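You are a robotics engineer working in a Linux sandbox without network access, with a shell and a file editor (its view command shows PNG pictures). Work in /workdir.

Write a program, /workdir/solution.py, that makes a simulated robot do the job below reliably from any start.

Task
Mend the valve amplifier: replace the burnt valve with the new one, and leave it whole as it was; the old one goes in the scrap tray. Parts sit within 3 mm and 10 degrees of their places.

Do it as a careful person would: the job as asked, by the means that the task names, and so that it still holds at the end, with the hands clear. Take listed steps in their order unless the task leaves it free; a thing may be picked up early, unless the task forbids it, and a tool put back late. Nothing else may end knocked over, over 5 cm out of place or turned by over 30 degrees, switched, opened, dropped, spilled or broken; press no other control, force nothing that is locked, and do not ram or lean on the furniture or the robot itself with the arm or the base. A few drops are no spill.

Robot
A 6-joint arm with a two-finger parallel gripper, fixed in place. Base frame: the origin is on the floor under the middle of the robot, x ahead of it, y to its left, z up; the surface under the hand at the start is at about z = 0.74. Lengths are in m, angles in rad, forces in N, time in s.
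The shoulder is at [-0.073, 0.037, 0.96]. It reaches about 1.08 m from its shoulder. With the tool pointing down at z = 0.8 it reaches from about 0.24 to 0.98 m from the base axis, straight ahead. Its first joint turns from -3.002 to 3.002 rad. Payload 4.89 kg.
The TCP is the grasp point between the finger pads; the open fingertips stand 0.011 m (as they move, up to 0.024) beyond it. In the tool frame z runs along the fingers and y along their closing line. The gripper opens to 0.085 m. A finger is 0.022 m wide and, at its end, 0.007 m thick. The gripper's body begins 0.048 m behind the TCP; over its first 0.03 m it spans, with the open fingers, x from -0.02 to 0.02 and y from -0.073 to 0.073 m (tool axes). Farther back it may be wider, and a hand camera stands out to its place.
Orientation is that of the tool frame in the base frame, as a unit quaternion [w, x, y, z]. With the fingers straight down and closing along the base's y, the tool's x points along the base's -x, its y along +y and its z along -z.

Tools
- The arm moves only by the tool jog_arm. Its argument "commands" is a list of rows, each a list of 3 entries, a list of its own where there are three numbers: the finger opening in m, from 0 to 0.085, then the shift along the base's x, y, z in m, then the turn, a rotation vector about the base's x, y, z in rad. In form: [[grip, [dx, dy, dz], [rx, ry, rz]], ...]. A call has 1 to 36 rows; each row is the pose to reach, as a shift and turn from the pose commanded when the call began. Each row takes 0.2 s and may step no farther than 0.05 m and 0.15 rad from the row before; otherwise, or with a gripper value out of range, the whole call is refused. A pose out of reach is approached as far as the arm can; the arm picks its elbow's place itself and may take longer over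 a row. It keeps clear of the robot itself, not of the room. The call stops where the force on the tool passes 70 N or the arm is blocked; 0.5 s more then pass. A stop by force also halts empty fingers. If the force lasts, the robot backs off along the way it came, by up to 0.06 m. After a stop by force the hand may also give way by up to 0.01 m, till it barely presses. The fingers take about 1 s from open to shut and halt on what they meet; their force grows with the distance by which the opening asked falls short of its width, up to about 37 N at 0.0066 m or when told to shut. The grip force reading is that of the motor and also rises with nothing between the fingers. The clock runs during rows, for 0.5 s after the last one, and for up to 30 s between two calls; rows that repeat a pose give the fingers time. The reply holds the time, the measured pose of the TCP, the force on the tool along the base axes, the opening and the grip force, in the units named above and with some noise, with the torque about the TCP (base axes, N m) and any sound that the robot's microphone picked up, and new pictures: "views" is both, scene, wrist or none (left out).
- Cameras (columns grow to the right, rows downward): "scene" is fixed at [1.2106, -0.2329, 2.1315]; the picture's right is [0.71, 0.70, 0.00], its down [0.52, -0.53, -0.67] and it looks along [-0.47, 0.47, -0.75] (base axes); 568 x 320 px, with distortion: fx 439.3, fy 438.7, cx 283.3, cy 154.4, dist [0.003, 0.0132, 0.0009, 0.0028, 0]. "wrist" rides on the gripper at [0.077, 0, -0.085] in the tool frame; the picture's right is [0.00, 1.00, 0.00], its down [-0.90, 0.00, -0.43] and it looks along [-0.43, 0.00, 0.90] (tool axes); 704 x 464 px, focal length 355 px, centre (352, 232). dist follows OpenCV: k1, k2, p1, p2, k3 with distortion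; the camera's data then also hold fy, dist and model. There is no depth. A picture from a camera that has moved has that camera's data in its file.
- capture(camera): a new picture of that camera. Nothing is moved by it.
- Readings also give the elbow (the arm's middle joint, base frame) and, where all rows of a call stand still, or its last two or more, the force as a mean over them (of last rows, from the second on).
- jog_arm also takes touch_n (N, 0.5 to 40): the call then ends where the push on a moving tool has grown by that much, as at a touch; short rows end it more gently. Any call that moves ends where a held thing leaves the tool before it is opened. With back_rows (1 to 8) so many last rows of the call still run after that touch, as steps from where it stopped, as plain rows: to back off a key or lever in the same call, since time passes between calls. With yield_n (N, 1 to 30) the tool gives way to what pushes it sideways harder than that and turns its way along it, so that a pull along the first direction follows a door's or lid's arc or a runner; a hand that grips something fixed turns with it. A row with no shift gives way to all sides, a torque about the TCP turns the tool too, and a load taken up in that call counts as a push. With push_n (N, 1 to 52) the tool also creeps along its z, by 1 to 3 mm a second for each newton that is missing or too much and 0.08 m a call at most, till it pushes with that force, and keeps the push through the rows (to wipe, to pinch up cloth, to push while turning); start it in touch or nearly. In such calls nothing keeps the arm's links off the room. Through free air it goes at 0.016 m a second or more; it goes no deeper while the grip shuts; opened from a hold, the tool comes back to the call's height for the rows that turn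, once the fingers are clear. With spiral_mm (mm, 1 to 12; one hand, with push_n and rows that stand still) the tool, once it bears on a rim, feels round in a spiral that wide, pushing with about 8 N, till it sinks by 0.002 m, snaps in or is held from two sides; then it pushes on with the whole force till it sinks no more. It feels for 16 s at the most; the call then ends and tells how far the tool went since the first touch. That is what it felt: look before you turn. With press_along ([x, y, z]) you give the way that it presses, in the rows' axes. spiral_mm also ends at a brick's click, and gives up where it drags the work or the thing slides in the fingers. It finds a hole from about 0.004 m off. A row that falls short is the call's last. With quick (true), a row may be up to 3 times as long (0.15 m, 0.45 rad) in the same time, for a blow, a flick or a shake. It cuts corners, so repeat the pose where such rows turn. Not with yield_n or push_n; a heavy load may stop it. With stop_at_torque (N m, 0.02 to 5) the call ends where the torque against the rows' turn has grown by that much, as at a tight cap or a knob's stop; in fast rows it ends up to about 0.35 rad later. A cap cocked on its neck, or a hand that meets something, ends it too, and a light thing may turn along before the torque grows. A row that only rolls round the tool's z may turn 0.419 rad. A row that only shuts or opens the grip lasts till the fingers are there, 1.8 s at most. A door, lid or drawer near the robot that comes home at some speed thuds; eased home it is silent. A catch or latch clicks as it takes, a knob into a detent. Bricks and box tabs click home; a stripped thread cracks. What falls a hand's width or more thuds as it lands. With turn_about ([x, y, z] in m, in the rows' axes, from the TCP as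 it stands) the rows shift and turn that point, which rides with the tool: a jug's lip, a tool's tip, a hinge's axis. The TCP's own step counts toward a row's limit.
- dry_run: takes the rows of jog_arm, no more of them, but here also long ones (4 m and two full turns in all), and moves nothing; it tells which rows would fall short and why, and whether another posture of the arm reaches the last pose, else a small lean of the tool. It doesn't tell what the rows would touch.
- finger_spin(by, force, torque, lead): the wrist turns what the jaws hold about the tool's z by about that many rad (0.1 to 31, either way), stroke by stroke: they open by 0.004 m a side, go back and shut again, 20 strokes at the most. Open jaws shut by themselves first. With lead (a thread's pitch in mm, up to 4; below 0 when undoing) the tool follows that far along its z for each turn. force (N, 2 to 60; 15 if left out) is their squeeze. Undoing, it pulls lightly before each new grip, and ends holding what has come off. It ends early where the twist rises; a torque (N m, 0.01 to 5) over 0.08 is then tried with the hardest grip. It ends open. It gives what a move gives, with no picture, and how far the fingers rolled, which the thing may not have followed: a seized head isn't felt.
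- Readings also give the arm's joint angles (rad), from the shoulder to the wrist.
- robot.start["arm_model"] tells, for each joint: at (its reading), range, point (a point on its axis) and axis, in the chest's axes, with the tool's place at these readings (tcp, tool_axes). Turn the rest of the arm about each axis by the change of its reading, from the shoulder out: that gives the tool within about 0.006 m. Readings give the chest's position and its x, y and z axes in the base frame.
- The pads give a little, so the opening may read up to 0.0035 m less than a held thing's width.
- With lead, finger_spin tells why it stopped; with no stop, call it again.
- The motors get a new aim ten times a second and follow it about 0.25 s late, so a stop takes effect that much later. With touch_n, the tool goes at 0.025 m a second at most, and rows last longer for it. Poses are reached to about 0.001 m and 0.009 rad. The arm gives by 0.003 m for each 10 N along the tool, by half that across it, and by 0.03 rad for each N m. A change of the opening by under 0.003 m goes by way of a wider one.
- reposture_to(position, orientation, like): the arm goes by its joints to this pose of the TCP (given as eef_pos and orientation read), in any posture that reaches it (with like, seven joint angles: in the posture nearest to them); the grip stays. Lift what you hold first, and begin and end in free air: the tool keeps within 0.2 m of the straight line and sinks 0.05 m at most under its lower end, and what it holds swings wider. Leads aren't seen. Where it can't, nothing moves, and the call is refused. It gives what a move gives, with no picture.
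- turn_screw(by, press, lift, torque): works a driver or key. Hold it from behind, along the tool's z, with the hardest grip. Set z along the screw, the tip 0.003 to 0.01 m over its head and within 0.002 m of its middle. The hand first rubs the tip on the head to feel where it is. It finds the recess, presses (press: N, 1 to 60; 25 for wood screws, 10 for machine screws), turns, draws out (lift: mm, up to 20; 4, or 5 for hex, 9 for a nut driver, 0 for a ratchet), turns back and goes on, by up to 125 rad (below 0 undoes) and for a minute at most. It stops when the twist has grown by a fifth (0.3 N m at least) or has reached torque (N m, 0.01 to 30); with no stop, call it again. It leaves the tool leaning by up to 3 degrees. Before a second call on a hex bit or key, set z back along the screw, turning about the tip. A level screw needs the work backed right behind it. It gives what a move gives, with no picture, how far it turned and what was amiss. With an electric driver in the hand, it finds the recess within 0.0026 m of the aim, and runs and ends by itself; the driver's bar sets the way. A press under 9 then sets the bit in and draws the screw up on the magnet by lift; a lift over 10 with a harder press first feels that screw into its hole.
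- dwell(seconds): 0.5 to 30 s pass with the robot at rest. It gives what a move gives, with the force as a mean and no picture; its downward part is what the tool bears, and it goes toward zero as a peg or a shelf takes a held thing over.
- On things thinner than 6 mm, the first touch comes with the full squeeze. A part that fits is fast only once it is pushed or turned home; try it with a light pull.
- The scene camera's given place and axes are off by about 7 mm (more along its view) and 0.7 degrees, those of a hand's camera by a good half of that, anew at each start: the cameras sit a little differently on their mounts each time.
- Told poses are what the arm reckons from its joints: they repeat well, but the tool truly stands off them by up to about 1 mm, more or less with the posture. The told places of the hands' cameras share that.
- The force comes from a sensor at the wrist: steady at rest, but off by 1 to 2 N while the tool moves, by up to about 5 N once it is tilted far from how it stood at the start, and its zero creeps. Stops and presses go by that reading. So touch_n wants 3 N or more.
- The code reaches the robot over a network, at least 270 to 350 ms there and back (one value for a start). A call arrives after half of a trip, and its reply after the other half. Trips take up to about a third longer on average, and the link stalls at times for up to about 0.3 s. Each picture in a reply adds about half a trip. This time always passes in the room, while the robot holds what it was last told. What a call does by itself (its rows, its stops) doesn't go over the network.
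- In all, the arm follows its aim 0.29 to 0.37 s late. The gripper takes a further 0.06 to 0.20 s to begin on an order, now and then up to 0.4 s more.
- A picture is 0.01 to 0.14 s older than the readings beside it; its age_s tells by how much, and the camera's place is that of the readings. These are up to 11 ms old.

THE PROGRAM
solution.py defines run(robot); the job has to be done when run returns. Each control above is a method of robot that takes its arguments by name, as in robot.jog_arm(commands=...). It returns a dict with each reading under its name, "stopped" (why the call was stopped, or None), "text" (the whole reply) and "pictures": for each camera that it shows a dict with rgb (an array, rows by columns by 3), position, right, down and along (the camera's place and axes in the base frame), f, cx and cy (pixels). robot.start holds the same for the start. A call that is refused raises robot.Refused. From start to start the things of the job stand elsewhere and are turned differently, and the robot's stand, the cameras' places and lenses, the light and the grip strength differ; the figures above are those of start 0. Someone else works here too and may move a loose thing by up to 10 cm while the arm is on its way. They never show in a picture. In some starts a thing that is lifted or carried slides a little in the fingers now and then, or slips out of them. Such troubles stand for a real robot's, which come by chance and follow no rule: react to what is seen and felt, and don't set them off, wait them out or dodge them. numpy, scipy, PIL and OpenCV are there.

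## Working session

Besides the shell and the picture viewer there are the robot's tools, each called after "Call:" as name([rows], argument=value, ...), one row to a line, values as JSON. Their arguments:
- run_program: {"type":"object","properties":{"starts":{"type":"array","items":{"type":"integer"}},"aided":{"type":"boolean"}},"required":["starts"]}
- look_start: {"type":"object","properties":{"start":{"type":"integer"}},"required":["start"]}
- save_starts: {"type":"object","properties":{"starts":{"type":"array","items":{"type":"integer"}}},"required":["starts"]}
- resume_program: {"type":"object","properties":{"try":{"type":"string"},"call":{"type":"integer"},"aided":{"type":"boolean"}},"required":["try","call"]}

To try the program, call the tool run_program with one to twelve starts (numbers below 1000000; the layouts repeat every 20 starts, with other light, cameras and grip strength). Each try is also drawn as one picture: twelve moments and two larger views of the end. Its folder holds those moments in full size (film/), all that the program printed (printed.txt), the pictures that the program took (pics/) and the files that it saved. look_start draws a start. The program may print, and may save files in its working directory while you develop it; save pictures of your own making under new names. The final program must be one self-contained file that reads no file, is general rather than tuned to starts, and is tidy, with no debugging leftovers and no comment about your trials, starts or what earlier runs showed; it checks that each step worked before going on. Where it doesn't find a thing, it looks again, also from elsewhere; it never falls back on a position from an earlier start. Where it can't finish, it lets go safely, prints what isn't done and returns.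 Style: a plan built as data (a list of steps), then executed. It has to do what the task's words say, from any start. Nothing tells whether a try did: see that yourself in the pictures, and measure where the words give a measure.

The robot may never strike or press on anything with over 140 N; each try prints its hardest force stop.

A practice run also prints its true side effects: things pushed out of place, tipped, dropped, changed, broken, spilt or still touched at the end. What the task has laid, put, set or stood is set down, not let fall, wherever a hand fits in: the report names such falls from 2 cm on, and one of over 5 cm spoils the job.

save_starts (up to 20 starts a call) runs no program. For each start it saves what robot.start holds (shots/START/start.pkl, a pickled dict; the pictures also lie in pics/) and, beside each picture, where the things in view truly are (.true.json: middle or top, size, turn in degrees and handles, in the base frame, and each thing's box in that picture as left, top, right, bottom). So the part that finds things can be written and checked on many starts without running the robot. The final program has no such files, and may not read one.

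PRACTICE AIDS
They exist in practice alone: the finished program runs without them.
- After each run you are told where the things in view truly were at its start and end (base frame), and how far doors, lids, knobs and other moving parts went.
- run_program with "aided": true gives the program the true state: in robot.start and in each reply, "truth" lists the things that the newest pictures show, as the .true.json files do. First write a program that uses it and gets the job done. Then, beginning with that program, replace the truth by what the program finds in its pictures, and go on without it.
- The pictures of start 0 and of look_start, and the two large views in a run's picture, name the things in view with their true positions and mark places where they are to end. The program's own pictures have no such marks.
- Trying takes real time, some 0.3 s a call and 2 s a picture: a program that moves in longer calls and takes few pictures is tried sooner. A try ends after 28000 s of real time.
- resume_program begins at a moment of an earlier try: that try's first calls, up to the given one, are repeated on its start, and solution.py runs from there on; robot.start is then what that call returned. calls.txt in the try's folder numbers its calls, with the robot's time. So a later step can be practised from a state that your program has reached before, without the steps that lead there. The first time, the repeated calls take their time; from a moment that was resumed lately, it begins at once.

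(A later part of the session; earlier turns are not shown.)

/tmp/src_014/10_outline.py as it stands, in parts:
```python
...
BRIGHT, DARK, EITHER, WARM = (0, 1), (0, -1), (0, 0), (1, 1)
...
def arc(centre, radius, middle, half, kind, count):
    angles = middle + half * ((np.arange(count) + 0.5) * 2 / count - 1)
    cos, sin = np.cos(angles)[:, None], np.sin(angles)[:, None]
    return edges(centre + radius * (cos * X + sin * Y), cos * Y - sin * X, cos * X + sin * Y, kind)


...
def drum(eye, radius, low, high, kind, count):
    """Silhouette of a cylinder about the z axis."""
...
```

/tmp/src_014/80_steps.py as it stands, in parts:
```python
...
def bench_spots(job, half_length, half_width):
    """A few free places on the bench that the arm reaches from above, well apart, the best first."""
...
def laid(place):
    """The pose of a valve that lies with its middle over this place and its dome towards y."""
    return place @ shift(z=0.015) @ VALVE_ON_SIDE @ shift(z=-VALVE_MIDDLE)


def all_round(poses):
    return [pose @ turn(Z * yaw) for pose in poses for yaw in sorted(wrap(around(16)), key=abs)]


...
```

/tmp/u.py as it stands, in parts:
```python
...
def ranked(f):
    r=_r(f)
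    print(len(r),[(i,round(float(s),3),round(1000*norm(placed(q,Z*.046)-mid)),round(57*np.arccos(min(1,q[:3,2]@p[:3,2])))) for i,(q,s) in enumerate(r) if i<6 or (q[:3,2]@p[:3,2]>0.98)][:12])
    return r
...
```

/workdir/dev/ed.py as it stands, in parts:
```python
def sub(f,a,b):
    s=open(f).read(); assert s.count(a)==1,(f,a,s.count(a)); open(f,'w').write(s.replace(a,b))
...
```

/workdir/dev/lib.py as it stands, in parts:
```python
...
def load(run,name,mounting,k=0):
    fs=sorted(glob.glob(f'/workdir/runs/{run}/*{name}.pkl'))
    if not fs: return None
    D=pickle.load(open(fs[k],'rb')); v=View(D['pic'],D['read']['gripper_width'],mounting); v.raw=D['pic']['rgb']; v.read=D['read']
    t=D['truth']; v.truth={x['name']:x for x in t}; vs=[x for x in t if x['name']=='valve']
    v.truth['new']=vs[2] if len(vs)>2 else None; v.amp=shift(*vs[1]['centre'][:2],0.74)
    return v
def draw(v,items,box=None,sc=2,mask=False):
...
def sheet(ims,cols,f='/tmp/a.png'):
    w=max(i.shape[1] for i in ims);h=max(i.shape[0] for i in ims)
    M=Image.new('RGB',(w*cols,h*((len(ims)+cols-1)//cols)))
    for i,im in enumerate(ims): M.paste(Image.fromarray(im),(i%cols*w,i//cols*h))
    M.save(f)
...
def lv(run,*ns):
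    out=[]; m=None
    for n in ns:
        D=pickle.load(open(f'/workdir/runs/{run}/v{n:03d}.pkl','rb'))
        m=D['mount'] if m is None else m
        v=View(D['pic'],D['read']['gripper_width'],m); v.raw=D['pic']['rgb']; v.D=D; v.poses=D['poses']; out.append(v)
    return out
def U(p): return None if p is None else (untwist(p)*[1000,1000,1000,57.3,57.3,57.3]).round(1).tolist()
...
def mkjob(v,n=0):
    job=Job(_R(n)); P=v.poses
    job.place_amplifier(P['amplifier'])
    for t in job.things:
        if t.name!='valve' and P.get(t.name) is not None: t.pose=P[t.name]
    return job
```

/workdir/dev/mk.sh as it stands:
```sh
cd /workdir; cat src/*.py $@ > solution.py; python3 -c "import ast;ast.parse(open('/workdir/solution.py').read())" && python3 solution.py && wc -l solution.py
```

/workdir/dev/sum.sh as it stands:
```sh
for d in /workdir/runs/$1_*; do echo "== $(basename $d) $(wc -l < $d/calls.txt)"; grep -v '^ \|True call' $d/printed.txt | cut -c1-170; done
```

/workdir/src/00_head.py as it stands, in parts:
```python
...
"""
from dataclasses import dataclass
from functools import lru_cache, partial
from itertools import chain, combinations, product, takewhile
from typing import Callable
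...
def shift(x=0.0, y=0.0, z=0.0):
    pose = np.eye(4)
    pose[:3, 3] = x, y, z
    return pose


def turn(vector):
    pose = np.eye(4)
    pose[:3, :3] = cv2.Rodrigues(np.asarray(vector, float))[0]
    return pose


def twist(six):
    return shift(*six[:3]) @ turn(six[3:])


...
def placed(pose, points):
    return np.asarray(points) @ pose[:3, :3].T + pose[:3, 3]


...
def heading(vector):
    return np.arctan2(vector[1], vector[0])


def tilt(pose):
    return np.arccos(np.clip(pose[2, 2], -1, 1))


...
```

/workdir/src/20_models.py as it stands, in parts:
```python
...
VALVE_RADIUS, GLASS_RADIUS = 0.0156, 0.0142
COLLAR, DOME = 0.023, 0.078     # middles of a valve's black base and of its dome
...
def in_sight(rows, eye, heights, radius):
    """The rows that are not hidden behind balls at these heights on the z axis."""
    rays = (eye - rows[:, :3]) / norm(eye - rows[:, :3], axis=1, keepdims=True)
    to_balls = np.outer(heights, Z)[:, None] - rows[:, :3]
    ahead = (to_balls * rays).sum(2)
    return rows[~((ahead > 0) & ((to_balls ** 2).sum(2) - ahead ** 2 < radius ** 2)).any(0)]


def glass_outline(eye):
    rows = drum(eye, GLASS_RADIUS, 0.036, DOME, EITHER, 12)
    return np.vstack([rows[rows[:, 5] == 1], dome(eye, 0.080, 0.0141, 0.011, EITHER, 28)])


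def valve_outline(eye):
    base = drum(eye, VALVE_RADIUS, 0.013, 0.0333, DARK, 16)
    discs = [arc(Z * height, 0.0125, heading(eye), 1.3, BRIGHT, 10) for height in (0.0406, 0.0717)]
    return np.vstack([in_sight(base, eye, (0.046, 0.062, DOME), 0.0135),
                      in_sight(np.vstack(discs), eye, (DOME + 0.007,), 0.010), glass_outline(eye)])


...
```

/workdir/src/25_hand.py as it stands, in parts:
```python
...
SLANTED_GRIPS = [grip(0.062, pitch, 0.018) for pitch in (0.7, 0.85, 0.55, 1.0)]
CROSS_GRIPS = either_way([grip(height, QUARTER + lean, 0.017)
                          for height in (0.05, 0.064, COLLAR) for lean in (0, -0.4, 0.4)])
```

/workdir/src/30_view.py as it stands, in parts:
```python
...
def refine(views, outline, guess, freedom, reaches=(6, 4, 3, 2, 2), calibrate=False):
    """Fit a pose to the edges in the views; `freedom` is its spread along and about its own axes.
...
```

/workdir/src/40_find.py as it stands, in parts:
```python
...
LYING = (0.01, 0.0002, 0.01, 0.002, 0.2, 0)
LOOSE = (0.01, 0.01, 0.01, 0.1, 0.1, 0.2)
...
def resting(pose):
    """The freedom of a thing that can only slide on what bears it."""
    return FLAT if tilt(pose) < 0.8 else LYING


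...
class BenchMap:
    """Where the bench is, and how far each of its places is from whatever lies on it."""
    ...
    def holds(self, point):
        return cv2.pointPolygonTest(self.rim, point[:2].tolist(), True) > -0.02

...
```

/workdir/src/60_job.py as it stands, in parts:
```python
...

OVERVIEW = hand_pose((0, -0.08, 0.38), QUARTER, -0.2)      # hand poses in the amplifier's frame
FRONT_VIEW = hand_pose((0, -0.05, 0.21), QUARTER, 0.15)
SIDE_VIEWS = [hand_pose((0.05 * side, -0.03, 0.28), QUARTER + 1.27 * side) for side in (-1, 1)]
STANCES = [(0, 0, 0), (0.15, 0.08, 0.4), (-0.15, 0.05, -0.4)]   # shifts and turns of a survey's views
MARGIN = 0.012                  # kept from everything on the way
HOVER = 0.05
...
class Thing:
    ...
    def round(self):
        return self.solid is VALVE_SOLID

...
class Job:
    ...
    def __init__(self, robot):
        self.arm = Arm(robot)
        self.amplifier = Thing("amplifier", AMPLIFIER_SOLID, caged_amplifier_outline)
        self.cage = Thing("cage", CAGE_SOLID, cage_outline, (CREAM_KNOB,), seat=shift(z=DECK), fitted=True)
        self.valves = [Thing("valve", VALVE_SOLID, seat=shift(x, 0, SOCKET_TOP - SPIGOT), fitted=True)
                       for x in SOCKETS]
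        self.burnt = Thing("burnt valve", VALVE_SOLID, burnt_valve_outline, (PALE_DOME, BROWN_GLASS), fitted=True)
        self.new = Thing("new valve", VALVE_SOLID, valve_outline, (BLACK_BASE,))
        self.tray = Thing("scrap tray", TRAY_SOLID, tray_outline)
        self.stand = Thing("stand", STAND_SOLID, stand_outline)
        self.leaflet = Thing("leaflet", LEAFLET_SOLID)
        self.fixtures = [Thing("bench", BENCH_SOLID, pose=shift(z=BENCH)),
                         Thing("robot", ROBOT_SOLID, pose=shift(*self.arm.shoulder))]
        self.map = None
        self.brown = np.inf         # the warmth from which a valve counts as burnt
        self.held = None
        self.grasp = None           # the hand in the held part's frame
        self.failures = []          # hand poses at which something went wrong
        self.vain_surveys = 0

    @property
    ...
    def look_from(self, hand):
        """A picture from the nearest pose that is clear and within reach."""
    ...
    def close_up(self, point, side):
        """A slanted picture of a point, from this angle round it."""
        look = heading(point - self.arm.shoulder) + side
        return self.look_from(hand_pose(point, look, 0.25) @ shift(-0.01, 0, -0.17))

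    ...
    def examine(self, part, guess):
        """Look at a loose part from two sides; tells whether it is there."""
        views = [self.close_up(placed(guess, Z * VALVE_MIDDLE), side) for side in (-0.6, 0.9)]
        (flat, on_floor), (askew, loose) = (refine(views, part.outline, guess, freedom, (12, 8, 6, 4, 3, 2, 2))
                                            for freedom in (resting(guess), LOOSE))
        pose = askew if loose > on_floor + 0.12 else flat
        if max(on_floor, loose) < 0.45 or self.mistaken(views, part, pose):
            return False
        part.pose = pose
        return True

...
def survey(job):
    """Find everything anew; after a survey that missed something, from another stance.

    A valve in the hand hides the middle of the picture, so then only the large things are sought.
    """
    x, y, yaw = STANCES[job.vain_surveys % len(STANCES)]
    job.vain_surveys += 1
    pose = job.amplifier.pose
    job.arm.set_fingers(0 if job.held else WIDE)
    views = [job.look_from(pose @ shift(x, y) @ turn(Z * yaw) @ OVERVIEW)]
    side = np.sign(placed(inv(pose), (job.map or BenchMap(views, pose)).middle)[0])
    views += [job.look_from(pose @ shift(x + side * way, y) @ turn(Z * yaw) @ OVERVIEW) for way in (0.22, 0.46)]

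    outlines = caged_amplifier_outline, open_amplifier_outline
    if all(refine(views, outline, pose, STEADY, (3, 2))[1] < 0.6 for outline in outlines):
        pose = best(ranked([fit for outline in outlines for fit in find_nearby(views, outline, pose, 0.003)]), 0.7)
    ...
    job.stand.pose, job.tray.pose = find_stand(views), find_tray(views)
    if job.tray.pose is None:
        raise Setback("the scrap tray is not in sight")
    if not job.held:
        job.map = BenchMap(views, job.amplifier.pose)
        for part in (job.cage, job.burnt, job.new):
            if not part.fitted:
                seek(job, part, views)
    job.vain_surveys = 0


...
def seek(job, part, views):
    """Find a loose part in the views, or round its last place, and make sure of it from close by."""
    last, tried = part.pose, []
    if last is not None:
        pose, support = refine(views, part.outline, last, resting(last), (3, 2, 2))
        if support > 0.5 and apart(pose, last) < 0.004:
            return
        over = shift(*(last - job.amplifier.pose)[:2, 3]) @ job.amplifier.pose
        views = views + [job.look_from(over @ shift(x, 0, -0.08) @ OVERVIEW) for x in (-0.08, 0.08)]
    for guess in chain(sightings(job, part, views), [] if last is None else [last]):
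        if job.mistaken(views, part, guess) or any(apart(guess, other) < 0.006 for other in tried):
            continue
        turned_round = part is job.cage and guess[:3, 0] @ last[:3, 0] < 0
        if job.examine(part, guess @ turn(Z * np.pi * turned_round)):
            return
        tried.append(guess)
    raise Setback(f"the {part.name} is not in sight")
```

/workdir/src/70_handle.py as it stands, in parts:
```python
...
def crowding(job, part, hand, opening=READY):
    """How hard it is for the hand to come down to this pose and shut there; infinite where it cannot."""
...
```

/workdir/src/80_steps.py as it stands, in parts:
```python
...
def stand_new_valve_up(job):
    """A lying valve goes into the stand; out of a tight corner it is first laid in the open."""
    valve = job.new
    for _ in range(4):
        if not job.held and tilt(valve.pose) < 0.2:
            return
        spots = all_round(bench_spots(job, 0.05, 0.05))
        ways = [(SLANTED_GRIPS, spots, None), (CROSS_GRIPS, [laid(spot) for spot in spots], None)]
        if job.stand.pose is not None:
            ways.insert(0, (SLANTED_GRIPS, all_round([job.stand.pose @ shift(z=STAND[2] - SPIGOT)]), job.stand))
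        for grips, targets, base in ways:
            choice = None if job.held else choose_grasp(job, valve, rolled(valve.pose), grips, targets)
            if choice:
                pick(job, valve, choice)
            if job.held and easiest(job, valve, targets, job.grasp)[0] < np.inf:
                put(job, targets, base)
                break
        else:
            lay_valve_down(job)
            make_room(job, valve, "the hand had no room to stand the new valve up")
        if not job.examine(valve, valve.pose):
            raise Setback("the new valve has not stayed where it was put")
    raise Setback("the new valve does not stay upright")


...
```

```bash
cd /workdir; sh dev/sum.sh 026 | grep -v 'sits 0\.[0-9] mm and 0'; for r in 026_start175 026_start9215; do grep '^ >\|choose\|Setback' runs/$r/printed.txt | cut -c1-150; done; cat dev/resume.py
```

```text
== 026_start172 136
Done.
== 026_start173 138
Done.
== 026_start174 138
Done.
== 026_start175 280
Setback (stand the new valve ready): the new valve does not stay upright.
Done.
== 026_start176 132
Done.
== 026_start177 132
Done.
== 026_start178 137
The new valve sits 0.4 mm and 1.3 degrees off.
Done.
== 026_start179 143
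Done.
== 026_start4420 193
Setback (take the cage off): the part slipped out of the fingers.
Setback (put the cage back): the part slipped out of the fingers.
Done.
== 026_start5181 196
Setback (find the new valve and the scrap tray): the new valve is not in sight.
Done.
== 026_start7304 172
Done.
== 026_start9215 292
Setback (stand the new valve ready): the new valve does not stay upright.
Done.
 > find_amplifier 0
 > calibrate_camera 4
 > survey 12
 > stand_new_valve_up 22
  choose new valve None 0.0
  choose new valve None 0.0
  choose new valve ([358.2, 574.1, 771.9, 65.6, -1.7, -17.2], [-0.0, -17.0, 23.0, 90.0, 90.0, 0.0]) 1.0
  choose new valve None 0.0
  choose new valve None 0.0
  choose new valve ([508.3, 356.9, 772.4, 90.2, -1.7, 0.0], [-0.0, -17.0, 23.0, 90.0, 90.0, 0.0]) 1.4
  choose new valve None 0.0
  choose new valve None 0.0
  choose new valve ([508.2, 357.1, 772.4, 89.7, -1.7, -0.0], [-0.0, -17.0, 23.0, 90.0, 90.0, 0.0]) 1.4
  choose new valve None 0.0
  choose new valve None 0.0
  choose new valve ([508.4, 356.8, 772.4, 89.6, -1.7, -0.0], [-0.0, -17.0, 23.0, 90.0, 90.0, 0.0]) 1.6
Setback (stand the new valve ready): the new valve does not stay upright.
 > back_off 106
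 > park_cage 106
 > survey 106
 > stand_new_valve_up 113
  choose new valve None 0.0
  choose new valve None 0.0
  choose new valve ([507.9, 357.3, 772.4, 90.0, -1.7, -0.0], [-0.0, -17.0, 23.0, 90.0, 90.0, 0.0]) 1.4
  choose new valve ([146.8, 488.1, 767.5, 90.7, -43.0, -0.0], [-0.0, -13.5, 73.9, 90.0, 48.7, 0.0]) 0.2
 > right_cage 161
 > take_cage_off 161
  choose cage ([529.0, 520.0, 918.3, 90.0, 0.0, 0.0], [-0.0, -0.0, 122.5, 90.0, 0.0, 0.0]) 0.0
 > tell_burnt_valve 181
 > scrap_burnt_valve 183
  choose burnt valve ([601.0, 514.3, 857.5, 157.5, 57.3, 0.0], [-0.0, -15.1, 71.7, 90.0, 57.3, 0.0]) 0.2
 > check_scrap 204
 > stand_new_valve_up 217
 > fit_new_valve 217
  choose new valve ([309.7, 508.4, 829.0, -173.4, 0.0, 0.0], [0.0, 0.0, 79.0, 90.0, 0.0, 0.0]) 0.0
 > check_new_valve 251
 > right_cage 253
 > put_cage_back 253
  choose cage ([47.7, 440.3, 862.3, 90.1, -0.0, -0.0], [-0.0, -0.0, 122.5, 90.0, 0.0, 0.0]) 0.0
 > check_cage 276
 > withdraw 278
 > find_amplifier 0
 > calibrate_camera 4
 > survey 12
 > stand_new_valve_up 22
  choose new valve None 0.0
  choose new valve None 0.0
  choose new valve ([359.7, 575.5, 772.0, 65.8, -1.7, -17.2], [-0.0, -17.0, 23.0, 90.0, 90.0, 0.0]) 0.9
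  choose new valve None 0.0
  choose new valve None 0.0
  choose new valve ([510.8, 360.1, 772.7, 89.5, -1.7, -0.0], [-0.0, -17.0, 23.0, 90.0, 90.0, 0.0]) 1.4
  choose new valve None 0.0
  choose new valve None 0.0
  choose new valve ([510.8, 361.0, 772.7, 89.5, -1.7, -0.0], [-0.0, -17.0, 23.0, 90.0, 90.0, 0.0]) 1.5
  choose new valve None 0.0
  choose new valve None 0.0
  choose new valve ([511.5, 360.3, 772.7, 89.4, -1.7, 0.0], [-0.0, -17.0, 23.0, 90.0, 90.0, 0.0]) 1.4
Setback (stand the new valve ready): the new valve does not stay upright.
 > back_off 106
 > park_cage 106
 > survey 106
 > stand_new_valve_up 122
  choose new valve None 0.0
  choose new valve None 0.0
  choose new valve ([511.3, 360.7, 772.6, 89.8, -1.7, -0.0], [-0.0, -17.0, 23.0, 90.0, 90.0, 0.0]) 1.4
  choose new valve ([150.8, 490.7, 767.9, 90.0, -43.0, -0.0], [-0.0, -13.5, 73.9, 90.0, 48.7, 0.0]) 0.2
 > right_cage 170
 > take_cage_off 170
  choose cage ([530.9, 520.8, 918.7, 89.8, 0.0, 0.0], [-0.0, -0.0, 122.5, 90.0, 0.0, 0.0]) 0.0
 > tell_burnt_valve 191
 > scrap_burnt_valve 193
  choose burnt valve ([602.9, 514.8, 857.9, 157.3, 57.3, 0.0], [-0.0, -15.1, 71.7, 90.0, 57.3, 0.0]) 0.1
 > check_scrap 214
 > stand_new_valve_up 227
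 > fit_new_valve 227
  choose new valve ([313.6, 509.9, 829.1, -173.6, 0.0, 0.0], [0.0, 0.0, 79.0, 90.0, 0.0, 0.0]) 0.0
 > check_new_valve 262
 > right_cage 264
 > put_cage_back 264
  choose cage ([51.3, 442.7, 862.5, 89.9, 0.0, 0.0], [-0.0, -0.0, 122.5, 90.0, 0.0, 0.0]) 0.0
 > check_cage 288
 > withdraw 290
# usage: resume.py RUN CALL [extra.py]: builds solution.py that goes on from that state
import sys,pickle,zlib,base64,os
b=base64.b64encode(zlib.compress(open(f'/workdir/runs/{sys.argv[1]}/s{int(sys.argv[2]):03d}.pkl','rb').read())).decode()
open('/tmp/res.py','w').write(f'''
import zlib as _z,base64 as _b
_st=_pk.loads(_z.decompress(_b.b64decode("{b}")))
_S['calls']={int(sys.argv[2])}
_ji0=Job.__init__
def _ji2(job,r):
    _ji0(job,r)
    job.valves=job.valves[:len(_st['things']['valves'])]
    for k,l in _st['things'].items():
        v=getattr(job,k)
        for t,x in zip(v if isinstance(v,list) else [v],l): t.pose,t.seat,t.fitted=x
    job.held=next((t for t in job.things if t.name==_st['held']),None); job.grasp=_st['grasp']; job.failures=_st['failures']; job.brown=_st.get('brown',75)
    job.arm.aim=_st['aim']; job.arm.opening=_st['opening']; job.arm.mounting[:]=_st['mount']
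    job.amplifier.outline=caged_amplifier_outline if job.cage.fitted else open_amplifier_outline
    if _st['map']:
        m=job.map=BenchMap.__new__(BenchMap); d=_st['map']; m.middle=d['middle']; m.rim=d['rim']; m.room=d['room'].astype(float)
        s=np.arange(len(m.room))*m.CELL; m.grid=d['g0']+s[:,None,None]*X+s[:,None]*Y
Job.__init__=_ji2
PLAN[:]=PLAN[[s.goal for s in PLAN].index(_st['step']):]
_p=PLAN[0]; _all=_p.recovery+_p.actions; _names=[a.__name__ for a in _all]; _first=list(_all[_names.index(_st['action']):]); _acts=_p.actions
def _go(job):
    todo=list(_first) or _acts; _first.clear()
    for a in todo: a(job)
_p.actions=(_go,)
''')
os.system('sh /workdir/dev/mk.sh dev/trace.py /tmp/res.py '+' '.join(sys.argv[3:]))
```

```bash
cd /workdir; awk '/> survey/{f=1} f' runs/026_start5181/printed.txt | awk '/> stand_new/{print;exit} 1' | grep -v '^   jog\|leaflet' | cut -c1-170 | grep -v 'search valve [0-9]\{1,3\} ' | head -40
```

```text
 > survey 12
   pic 14 
   pic 16 
   pic 18 
  fit <genexpr> caged_amplifier 0.8 [429.3, 470.7, 739.9, 0.0, 0.0, 0.0] d [-0.2, -0.1, 0.0, 0.0, 0.0, 0.1]
  search stand 108 [([291.5, 349.6, 740.0], 0.78), ([291.5, 349.6, 740.1], 0.78)] 0.7
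  search tray 96 [([576.5, 332.4, 740.0], 0.67), ([576.5, 332.4, 740.0], 0.67)] 1.8
   pic 21 
   pic 23 
  fit <genexpr> valve 0.41 [348.7, 329.1, 756.3, -38.9, 105.6, -102.5] d [-2.4, 0.0, -1.5, 0.0, 2.8, -0.0]
  fit <genexpr> valve 0.45 [350.0, 328.0, 754.2, -35.7, 102.1, -106.3] d [-2.6, 2.1, 0.3, 4.3, 4.1, 0.5]
   pic 25 
   pic 27 
  fit <genexpr> valve 0.32 [348.4, 324.4, 762.5, -46.4, 113.7, -87.7] d [2.2, 0.1, -0.6, -0.0, -5.4, 0.0]
  fit <genexpr> valve 0.4 [351.2, 326.9, 754.1, -40.5, 108.4, -97.8] d [-1.5, 8.2, 1.3, 8.5, -1.4, 0.2]
   pic 29 
   pic 31 
  fit <genexpr> valve 0.25 [354.3, 330.0, 730.2, -18.0, 56.9, -144.0] d [-3.4, 5.0, -0.0, -0.0, 0.0, 0.0]
  fit <genexpr> valve 0.36 [354.8, 331.8, 731.3, -13.2, 60.6, -144.8] d [-4.6, 3.2, -0.1, -1.6, 4.2, 0.1]
   pic 33 
   pic 35 
  fit <genexpr> valve 0.18 [354.7, 327.8, 728.8, -14.1, 44.4, -152.3] d [-0.8, 0.5, -0.0, 0.0, 0.0, 0.0]
  fit <genexpr> valve 0.27 [356.6, 329.2, 730.4, -6.9, 48.4, -153.3] d [-3.1, -0.9, 1.1, -1.7, 5.8, 0.1]
   pic 37 
   pic 39 
  fit <genexpr> valve 0.25 [405.4, 267.0, 756.4, -86.9, -34.5, 33.4] d [-0.5, -0.0, 0.9, 0.0, 0.1, 0.0]
  fit <genexpr> valve 0.28 [404.2, 266.8, 758.8, -87.2, -34.3, 32.9] d [-1.5, -2.5, 1.5, -0.3, 0.6, -0.0]
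Setback (find the new valve and the scrap tray): the new valve is not in sight.
 > back_off 39
 > survey 39
   pic 41 
   pic 43 
   pic 45 
  fit <genexpr> caged_amplifier 0.81 [429.3, 470.8, 739.9, 0.0, 0.0, -0.0] d [-0.2, 0.0, 0.0, 0.0, 0.0, 0.0]
  search stand 90 [([291.4, 349.8, 740.0], 0.81), ([291.4, 349.8, 740.0], 0.81)] 0.7
  search tray 72 [([579.5, 330.2, 740.0], 0.75), ([579.5, 330.2, 740.0], 0.74)] 1.3
   pic 48 
   pic 50 
  fit <genexpr> valve 0.4 [349.4, 329.0, 756.3, -38.1, 106.2, -103.2] d [-1.7, -0.0, 0.3, 0.0, 1.5, 0.0]
  fit <genexpr> valve 0.46 [350.4, 327.8, 754.3, -35.4, 102.2, -106.9] d [-1.8, 1.9, 1.9, 4.4, 2.2, 0.4]
```

```bash
cd /workdir; export OMP_NUM_THREADS=1; cat > /tmp/a1.py <<'E'
exec(open('/workdir/dev/lib.py').read())
ims=[]
g=twist(np.array([348.7, 329.1, 756.3, -38.9, 105.6, -102.5])/[1000,1000,1000,57.3,57.3,57.3])
for run,ns in (('026_start5181',(21,23)),('025_start161',None)):
    if ns is None:
        import re
        txt=open(f'runs/{run}/printed.txt').read(); seg=txt[:txt.index('> stand_new')]
        ns=[int(x) for x in re.findall(r'pic (\d+)',seg)[-2:]]
    vs=lv(run,*ns)
    for fr in (LYING,LOOSE):
        p,s=refine(vs,valve_outline,g,fr,(12,8,6,4,3,2,2)); print(run,U(p),s,[refine([v],valve_outline,p,fr,(5,3,2,2))[1] for v in vs],U(vs[0].mounting))
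    p,s=refine(vs,valve_outline,g,LYING,(12,8,6,4,3,2,2))
    ims+=[draw(v,[(valve_outline,p)],80,4) for v in vs]
sheet(ims,2)
E
python3 /tmp/a1.py; grep -h 'fit <genexpr> \(valve\|burnt\|cage \)' runs/02[56]_*/printed.txt | awk '{printf "%s:%s ", substr($3,1,1),$4; if (NR%2==0) printf "| "}'
```

```text
026_start5181 [348.8, 329.2, 756.3, -38.7, 105.8, -102.7] 0.40782122905027934 [np.float64(0.43010752688172044), np.float64(0.5930232558139535)] [-2.9, 0.4, 5.6, -0.6, 0.2, 0.0]
026_start5181 [350.3, 328.1, 754.3, -35.5, 102.4, -106.6] 0.43575418994413406 [np.float64(0.4731182795698925), np.float64(0.7906976744186046)] [-2.9, 0.4, 5.6, -0.6, 0.2, 0.0]
025_start161 [349.9, 329.9, 756.3, -38.2, 106.1, -103.1] 0.5363128491620112 [np.float64(0.5483870967741935), np.float64(0.6744186046511628)] [-3.3, -5.4, -1.9, -0.2, 0.0, 0.4]
025_start161 [350.6, 328.9, 755.8, -36.3, 104.0, -105.4] 0.5865921787709497 [np.float64(0.5483870967741935), np.float64(0.7674418604651163)] [-3.3, -5.4, -1.9, -0.2, 0.0, 0.4]
v:0.46 v:0.56 | b:0.48 b:0.62 | v:0.5 v:0.59 | v:0.48 v:0.6 | b:0.44 b:0.73 | v:0.53 v:0.57 | v:0.58 v:0.67 | b:0.5 b:0.81 | v:0.69 v:0.7 | v:0.68 v:0.65 | v:0.58 v:0.62 | b:0.48 b:0.67 | v:0.46 v:0.48 | b:0.5 b:0.67 | v:0.49 v:0.6 | b:0.45 b:0.66 | v:0.49 v:0.47 | b:0.46 b:0.5 | v:0.55 v:0.61 | v:0.52 v:0.52 | b:0.58 b:0.76 | v:0.49 v:0.58 | b:0.47 b:0.65 | v:0.6 v:0.62 | b:0.46 b:0.71 | v:0.54 v:0.55 | b:0.47 b:0.6 | v:0.53 v:0.61 | b:0.65 b:0.79 | v:0.56 v:0.58 | b:0.49 b:0.63 | v:0.62 v:0.67 | v:0.67 v:0.65 | v:0.68 v:0.69 | v:0.61 v:0.62 | v:0.66 v:0.68 | v:0.59 v:0.59 | v:0.57 v:0.61 | b:0.54 b:0.63 | v:0.62 v:0.61 | v:0.54 v:0.54 | v:0.57 v:0.58 | b:0.48 b:0.66 | v:0.52 v:0.49 | b:0.61 b:0.71 | v:0.53 v:0.62 | c:0.73 c:0.59 | b:0.52 b:0.65 | c:0.73 c:0.75 | v:0.41 v:0.45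 | v:0.32 v:0.4 | v:0.25 v:0.36 | v:0.18 v:0.27 | v:0.25 v:0.28 | v:0.4 v:0.46 | v:0.48 v:0.51 | v:0.66 v:0.63 | v:0.62 v:0.64 | v:0.57 v:0.6 | v:0.53 v:0.5 | v:0.58 v:0.59 | v:0.58 v:0.6 | v:0.61 v:0.6 | v:0.6 v:0.6 | v:0.59 v:0.58 | v:0.54 v:0.57 | v:0.49 v:0.49 | b:0.4 b:0.53 | 
```

View /tmp/a.png

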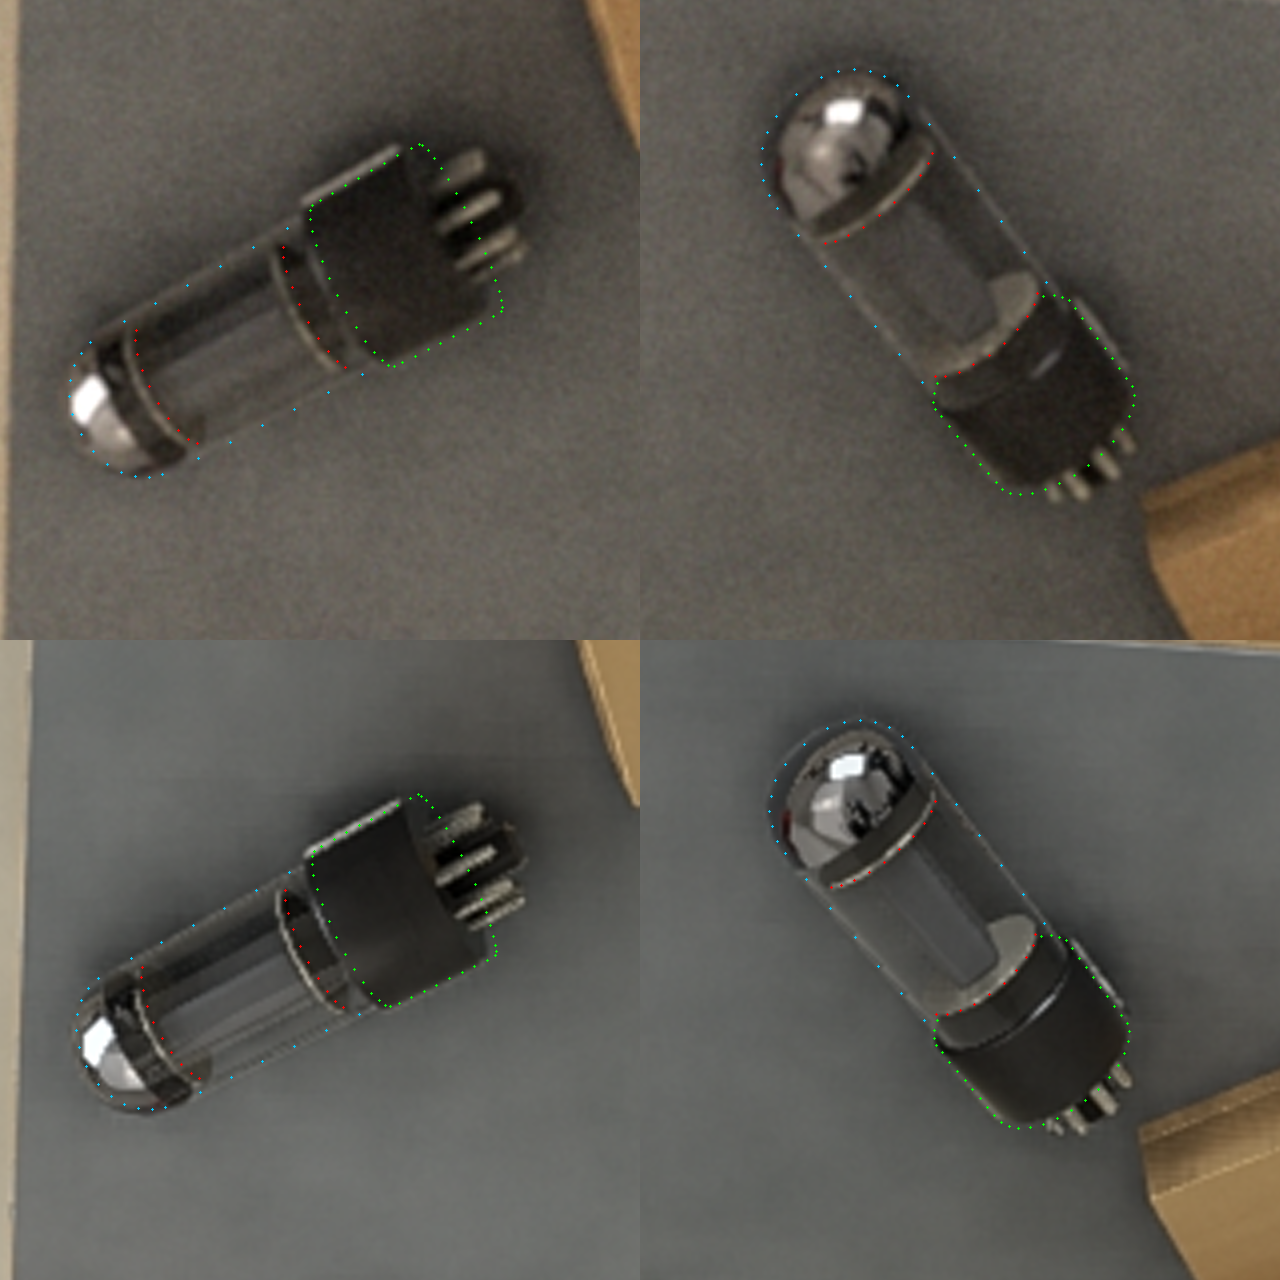

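```bash
cd /workdir; export OMP_NUM_THREADS=1; cat > /tmp/ev5.py <<'E'
exec(open('/workdir/dev/lib.py').read())
import re
from multiprocessing import Pool
S=np.array([1000,1000,1000,57.3,57.3,57.3])
def vo2(eye,th=0.0014):
    base = drum(eye, VALVE_RADIUS, 0.013, 0.0333, DARK, 16)
    discs = [arc(Z * (height+th*(eye[2]<height)), 0.0125, heading(eye), 1.3, BRIGHT, 10) for height in (0.0406, 0.0717)]
    return np.vstack([in_sight(base, eye, (0.046, 0.062, DOME), 0.0135),
                      in_sight(np.vstack(discs), eye, (DOME + 0.007,), 0.010), glass_outline(eye)])
def vo3(eye):
    r=vo2(eye)
    return in_sight(r,eye,(0.005,),0.009)
def one(a):
    run,ns,kind,g=a
    vs=lv(run,*ns); t=vs[-1].D['truth']; out=[]
    for o in ([valve_outline,vo2,vo3] if kind=='valve' else [globals()[kind+'_outline']]):
        f=[refine(vs,o,g,fr,(12,8,6,4,3,2,2)) for fr in (resting(g),LOOSE)]
        p,s=ranked(f)[0]; out.append(round(float(s),2))
    out.append(round(float(np.mean([refine([v],o,p,(.001,.001,.001,.01,.01,.01),(3,2,2))[1] for v in vs])),2))
    e=None
    if t:
        t=[x for x in t if x['name']=={'valve':'valve','burnt_valve':'burnt valve','cage':'valve cage'}[kind]]
        e=min([round(1000*norm(placed(p,Z*(0.058 if kind=='cage' else 0.046))-x['centre'])) for x in t],default=999)
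    return run,ns[0],kind,round(np.degrees(tilt(p))),e,out
J=[]
for run in sorted(sum([glob.glob('runs/'+a) for a in sys.argv[1:]],[])):
    txt=open(run+'/printed.txt').read()
    for m in re.finditer(r'pic (\d+)[^\n]*\n(?:   (?:jog|DEV)[^\n]*\n)+   pic (\d+)[^\n]*\n  fit <genexpr> (valve|burnt_valve|cage) \S+ (\[.*?\]) d (\[.*?\])',txt):
        g=twist(np.array(eval(m[4]))/S)@inv(twist(np.array(eval(m[5]))/S))
        J.append((run[5:],(int(m[1]),int(m[2])),m[3],g))
R=Pool(2).map(one,J); pickle.dump(R,open('/tmp/ev5.pkl','wb'))
for kind in ('valve','burnt_valve','cage'):
    for name,sel in (('true',lambda r:r[4] is not None and r[4]<=4),('false',lambda r:r[4] is not None and r[4]>4),('unk',lambda r:r[4] is None)):
        A=[r for r in R if r[2]==kind and sel(r)]
        if A: print(kind,name,len(A)); print(np.percentile([r[5] for r in A],[0,5,25,50,95,100],axis=0).T.round(2))
        if name=='false': print([(r[0][:3]+r[0][9:],r[1],r[4],r[5]) for r in sorted(A,key=lambda r:-r[5][-2])[:6]])
E
python3 /tmp/ev5.py '01[89]_*' '02*'
```

```text
valve true 64
[[0.07 0.48 0.53 0.57 0.66 0.69]
 [0.07 0.48 0.54 0.57 0.67 0.71]
 [0.07 0.48 0.54 0.57 0.68 0.71]
 [0.07 0.51 0.55 0.58 0.7  0.74]]
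valve false 3
[[0.17 0.17 0.19 0.21 0.24 0.24]
 [0.17 0.17 0.19 0.21 0.24 0.24]
 [0.17 0.17 0.19 0.21 0.24 0.24]
 [0.17 0.17 0.18 0.2  0.23 0.23]]
[('020128', 152, 7, [0.24, 0.24, 0.24, 0.23]), ('020128', 147, 6, [0.21, 0.21, 0.21, 0.2]), ('023127', 144, 6, [0.17, 0.17, 0.17, 0.17])]
valve unk 48
[[0.27 0.37 0.52 0.59 0.69 0.7 ]
 [0.29 0.4  0.55 0.6  0.69 0.73]
 [0.29 0.4  0.56 0.6  0.73 0.76]
 [0.3  0.42 0.57 0.62 0.73 0.76]]
burnt_valve true 32
[[0.49 0.58 0.62 0.66 0.77 0.78]
 [0.5  0.56 0.62 0.68 0.78 0.79]]
burnt_valve false 6
[[0.22 0.22 0.23 0.24 0.28 0.29]
 [0.21 0.22 0.23 0.24 0.28 0.28]]
[('020120', 127, 16, [0.29, 0.28]), ('020120', 69, 119, [0.25, 0.23]), ('023136', 103, 15, [0.25, 0.25]), ('020120', 80, 119, [0.23, 0.26]), ('020120', 98, 121, [0.23, 0.21]), ('020120', 109, 117, [0.22, 0.23])]
burnt_valve unk 18
[[0.5  0.52 0.63 0.66 0.79 0.81]
 [0.49 0.52 0.63 0.68 0.8  0.8 ]]
cage true 31
[[0.23 0.4  0.69 0.76 0.84 0.85]
 [0.22 0.4  0.72 0.77 0.83 0.89]]
cage false 38
[[0.1  0.1  0.12 0.15 0.45 0.64]
 [0.11 0.11 0.12 0.16 0.46 0.66]]
[('020126', 68, 5, [0.64, 0.66]), ('020126', 45, 5, [0.59, 0.62]), ('024153', 88, 625, [0.42, 0.43]), ('024147', 107, 851, [0.22, 0.23]), ('024147', 154, 852, [0.22, 0.22]), ('024153', 52, 600, [0.22, 0.22])]
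cage unk 2
[[0.72 0.72 0.73 0.74 0.75 0.75]
 [0.74 0.74 0.75 0.76 0.79 0.79]]
```

```bash
cd /workdir; python3 - <<'E'
import pickle
R=pickle.load(open('/tmp/ev5.pkl','rb'))
for r in R:
    if (r[4] is None or r[4]<=4) and r[5][-2]<0.52: print(r)
E
```

```text
('019_start100', 20, 'valve', 3, 2, [0.49, 0.49, 0.49, 0.54])
('019_start100', 72, 'burnt_valve', 90, 1, [0.49, 0.5])
('020_start125', 21, 'valve', 3, 1, [0.48, 0.48, 0.48, 0.51])
('020_start125', 49, 'valve', 1, 2, [0.51, 0.51, 0.51, 0.52])
('020_start128', 167, 'cage', 1, 3, [0.23, 0.24])
('020_start128', 195, 'valve', 5, 4, [0.24, 0.24, 0.24, 0.25])
('020_start128', 210, 'cage', 0, 1, [0.23, 0.22])
('023_start127', 120, 'valve', 2, 4, [0.07, 0.07, 0.07, 0.07])
('023_start127', 163, 'valve', 7, 4, [0.21, 0.21, 0.21, 0.21])
('023_start129', 61, 'valve', 2, 1, [0.51, 0.51, 0.51, 0.52])
('023_start141', 49, 'valve', 2, 1, [0.5, 0.5, 0.5, 0.54])
('025_start165', 21, 'valve', 2, None, [0.48, 0.48, 0.48, 0.48])
('025_start167', 21, 'valve', 0, None, [0.48, 0.48, 0.48, 0.49])
('025_start167', 81, 'burnt_valve', 91, None, [0.5, 0.49])
('026_start5181', 29, 'valve', 45, None, [0.35, 0.35, 0.35, 0.38])
('026_start5181', 33, 'valve', 35, None, [0.29, 0.29, 0.29, 0.31])
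('026_start5181', 37, 'valve', 92, None, [0.27, 0.29, 0.3, 0.3])
('026_start9215', 168, 'valve', 2, None, [0.49, 0.49, 0.49, 0.5])
```

```bash
cd /workdir; export OMP_NUM_THREADS=1; cp -r src /tmp/src_026; cat > /tmp/e.py <<'E'
exec(open('dev/ed.py').read())
sub('src/20_models.py','''    discs = [arc(Z * height, 0.0125, heading(eye), 1.3, BRIGHT, 10) for height in (0.0406, 0.0717)]
''','''    discs = [arc(Z * (low if eye[2] > low else high), 0.0125, heading(eye), 1.3, BRIGHT, 10)
             for low, high in ((0.0406, 0.0420), (0.0717, 0.0731))]
''')
f='src/60_job.py'
sub(f,'''STANCES = [(0, 0, 0), (0.15, 0.08, 0.4), (-0.15, 0.05, -0.4)]   # shifts and turns of a survey's views
''','''STANCES = [Stance(0, 0, 0, 0), Stance(0.15, 0.08, 0.4, 0.5), Stance(-0.15, 0.05, -0.4, 0.5), Stance(0, 0.1, 0.2, -0.5)]
''')
sub(f,'''OVERVIEW = hand_pose''','''Stance = namedtuple("Stance", "x y yaw lean")               # how a further search varies its views

OVERVIEW = hand_pose''')
sub('src/00_head.py','from dataclasses','from collections import namedtuple\nfrom dataclasses')
sub('src/00_head.py','combinations, product','combinations, cycle, product')
sub(f,'''        self.vain_surveys = 0
''','''        self.stances = cycle(STANCES)
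        self.stance = STANCES[0]
''')
sub(f,'''        look = heading(point - self.arm.shoulder) + side
''','''        look = heading(point - self.arm.shoulder) + side + self.stance.yaw
''')
sub(f,'''    x, y, yaw = STANCES[job.vain_surveys % len(STANCES)]
    job.vain_surveys += 1
''','''    x, y, yaw, _ = job.stance = next(job.stances)
''')
sub(f,'''    job.vain_surveys = 0
''','''    job.stances = cycle(STANCES)
''')
sub(f,'''        views = views + [job.look_from(over @ shift(x, 0, -0.08) @ OVERVIEW) for x in (-0.08, 0.08)]
''','''        slant = turn(Z * 2 * job.stance.yaw) @ turn(X * job.stance.lean)
        views = views + [job.look_from(over @ slant @ shift(x, 0, -0.08) @ OVERVIEW) for x in (-0.08, 0.08)]
''')
sub(f,'''if max(on_floor, loose) < 0.45 or''','''if max(on_floor, loose) < (0.4 if part.round else 0.45) or''')
sub('src/40_find.py','True) > -0.02','True) > -0.05')
f='src/80_steps.py'
sub(f,'''        ways = [(SLANTED_GRIPS, spots, None), (CROSS_GRIPS, [laid(spot) for spot in spots], None)]
''','''        roomy = sorted(map(laid, spots), key=lambda pose: crowding(job, valve, pose @ SLANTED_GRIPS[1]))
        ways = [(SLANTED_GRIPS, spots, None), (CROSS_GRIPS, roomy[:len(roomy) // 4], None)]
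''')
E
python3 /tmp/e.py; cat > /tmp/a2.py <<'E'
exec(open('/workdir/dev/lib.py').read())
vs=lv('026_start175',14,16,18); v,=lv('026_start175',22); job=mkjob(v,15); job.map=BenchMap(vs,job.amplifier.pose)
spots=all_round(bench_spots(job,.05,.05))
for s in spots: print(U(s)[:2],U(s)[5],[round(crowding(job,job.new,laid(s)@g),2) for g in SLANTED_GRIPS], round(min(crowding(job,job.new,laid(s)@g) for g in CROSS_GRIPS[6:7]),2))
E
python3 /tmp/a2.py | sed 's/np.float64//g'
```

```text
[509.0, 380.0] 0.0 [inf, inf, inf, inf] 0.75
[509.0, 380.0] 22.5 [inf, inf, inf, inf] 0.75
[509.0, 380.0] -22.5 [inf, inf, inf, inf] 0.74
[509.0, 380.0] 45.0 [inf, inf, inf, inf] 0.75
[509.0, 380.0] -45.0 [inf, inf, inf, inf] 0.74
[509.0, 380.0] 67.5 [(3.44), (2.38), inf, (1.82)] 0.76
[509.0, 380.0] -67.5 [(4.51), (2.83), inf, (1.98)] 0.75
[509.0, 380.0] 90.0 [(1.88), (1.36), inf, (1.23)] 0.78
[509.0, 380.0] -90.0 [(1.99), (1.49), (3.38), (1.28)] 0.77
[509.0, 380.0] 112.5 [inf, inf, inf, inf] inf
[509.0, 380.0] -112.5 [(2.1), (1.5), inf, (1.27)] 0.81
[509.0, 380.0] 135.0 [inf, (1.37), inf, (1.2)] 2.63
[509.0, 380.0] -135.0 [(2.05), (1.55), inf, (1.3)] 2.39
[509.0, 380.0] 157.5 [(1.52), (1.31), inf, (1.2)] inf
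[509.0, 380.0] -157.5 [(1.61), (1.41), (1.85), (1.25)] inf
[509.0, 380.0] -180.0 [(1.41), (1.32), (1.48), (1.21)] inf
[469.0, 380.0] 0.0 [inf, inf, inf, inf] 0.74
[469.0, 380.0] 22.5 [inf, inf, inf, inf] 0.74
[469.0, 380.0] -22.5 [inf, inf, inf, inf] 0.74
[469.0, 380.0] 45.0 [inf, inf, inf, (3.8)] 0.74
[469.0, 380.0] -45.0 [inf, inf, inf, inf] 0.74
[469.0, 380.0] 67.5 [(2.3), (1.72), (3.36), (1.5)] 0.75
[469.0, 380.0] -67.5 [inf, (3.54), inf, (1.86)] 0.75
[469.0, 380.0] 90.0 [(2.06), (1.35), inf, (1.21)] 0.77
[469.0, 380.0] -90.0 [(1.94), (1.42), inf, (1.26)] 0.77
[469.0, 380.0] 112.5 [inf, inf, inf, inf] inf
[469.0, 380.0] -112.5 [(1.7), (1.34), inf, (1.21)] 0.8
[469.0, 380.0] 135.0 [inf, (1.46), inf, (1.2)] 2.61
[469.0, 380.0] -135.0 [(1.44), (1.31), (1.66), (1.2)] 0.84
[469.0, 380.0] 157.5 [(1.91), (1.32), inf, (1.2)] inf
[469.0, 380.0] -157.5 [(1.4), (1.31), (1.47), (1.2)] inf
[469.0, 380.0] -180.0 [(1.4), (1.31), (1.48), (1.2)] inf
[429.0, 380.0] 0.0 [inf, inf, inf, inf] 0.74
[429.0, 380.0] 22.5 [inf, inf, inf, (3.57)] 0.74
[429.0, 380.0] -22.5 [inf, inf, inf, inf] 0.74
[429.0, 380.0] 45.0 [inf, (2.45), inf, (1.81)] 0.74
[429.0, 380.0] -45.0 [inf, inf, inf, inf] 0.74
[429.0, 380.0] 67.5 [(1.53), (1.4), (1.8), (1.27)] 0.75
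[429.0, 380.0] -67.5 [inf, (3.47), inf, (1.86)] 0.74
[429.0, 380.0] 90.0 [(1.93), (1.35), inf, (1.21)] 0.77
[429.0, 380.0] -90.0 [(1.52), (1.36), (2.07), (1.23)] 0.76
[429.0, 380.0] 112.5 [inf, (1.9), inf, (1.21)] inf
[429.0, 380.0] -112.5 [(1.41), (1.31), (1.65), (1.2)] 0.78
[429.0, 380.0] 135.0 [inf, (2.13), inf, (1.21)] 2.56
[429.0, 380.0] -135.0 [(1.4), (1.31), (1.47), (1.2)] 0.78
[429.0, 380.0] 157.5 [inf, (1.35), inf, (1.2)] inf
[429.0, 380.0] -157.5 [(1.4), (1.31), (1.47), (1.2)] 0.92
[429.0, 380.0] -180.0 [(1.4), (1.31), (1.54), (1.2)] inf
```

```bash
cd /workdir; sed -i 's|roomy\[:len(roomy) // 4\]|roomy[:len(roomy) // 2]|' src/80_steps.py; grep -n 'roomy' src/80_steps.py; grep -n 'stance' src/60_job.py | cut -c1-140; grep -n '^ > ' runs/024_start148/printed.txt | sed -n '/put_cage_back/,+4p' | head -6;  grep -n '^ > ' runs/024_start153/printed.txt | sed -n '/take_cage_off/,+4p' | head -6
```

```text
10:        roomy = sorted(map(laid, spots), key=lambda pose: crowding(job, valve, pose @ SLANTED_GRIPS[1]))
11:        ways = [(SLANTED_GRIPS, spots, None), (CROSS_GRIPS, roomy[:len(roomy) // 2], None)]
44:    """The least distance between the balls and a solid; below zero where they overlap."""
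49:        distance = norm(np.maximum(beyond, 0), axis=1) + np.minimum(beyond.max(1), 0)
50:        least = min(least, (distance - balls[:, 3]).min() - rounding)
75:        self.stances = cycle(STANCES)
76:        self.stance = STANCES[0]
90:        """Distances of the arm, and of the balls `load`, from all obstacles; -1 if out of reach."""
152:        look = heading(point - self.arm.shoulder) + side + self.stance.yaw
209:    views = [job.look_from(guess @ stance) for stance in (OVERVIEW, SIDE_VIEWS[0], FRONT_VIEW, SIDE_VIEWS[1])]
219:    """Find everything anew; after a survey that missed something, from another stance.
223:    x, y, yaw, _ = job.stance = next(job.stances)
245:    job.stances = cycle(STANCES)
266:        slant = turn(Z * 2 * job.stance.yaw) @ turn(X * job.stance.lean)
250: > put_cage_back 138
270: > back_off 150
273: > park_cage 152
274: > survey 152
313: > back_off 167
45: > take_cage_off 22
65: > back_off 34
68: > park_cage 36
69: > survey 36
118: > back_off 59
```

```bash
cd /workdir; sed -i 's|job.look_from(guess @ stance) for stance in (OVERVIEW|job.look_from(guess @ hand) for hand in (OVERVIEW|' src/60_job.py; python3 dev/resume.py 024_start148 152
```

```text
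1657 solution.py
```

Call:
resume_program(try="024_start148", call=152, aided=true)

```text
start 148: the program ran to its end; ended at 1134 s after 163 calls; force stops 0; side effects: none; picture: runs/027_start148/film.png
truly, at the start (base frame, m): valve middle [0.472, 0.57, 0.832], turned 0.0 degrees; valve middle [0.53, 0.57, 0.832], turned 0.0 degrees; valve middle [0.28, 0.527, 0.786], turned -175.0 degrees; valve cage middle [0.53, 0.57, 0.854], turned 0.0 degrees; burnt valve middle [0.588, 0.57, 0.832], turned 0.0 degrees; scrap top [0.68, 0.43, 0.744], turned 0.0 degrees
truly, at the end (base frame, m): valve middle [0.472, 0.57, 0.832], turned 0.0 degrees; valve cage middle [0.363, 0.486, 0.796], turned -12.0 degrees; burnt valve middle [0.667, 0.422, 0.759], turned -87.0 degrees; scrap top [0.68, 0.43, 0.744], turned 0.0 degrees; amplifier chassis middle [0.53, 0.603, 0.799], turned 0.0 degrees; leaflet middle [0.53, 0.857, 0.873], turned 13.0 degrees
```

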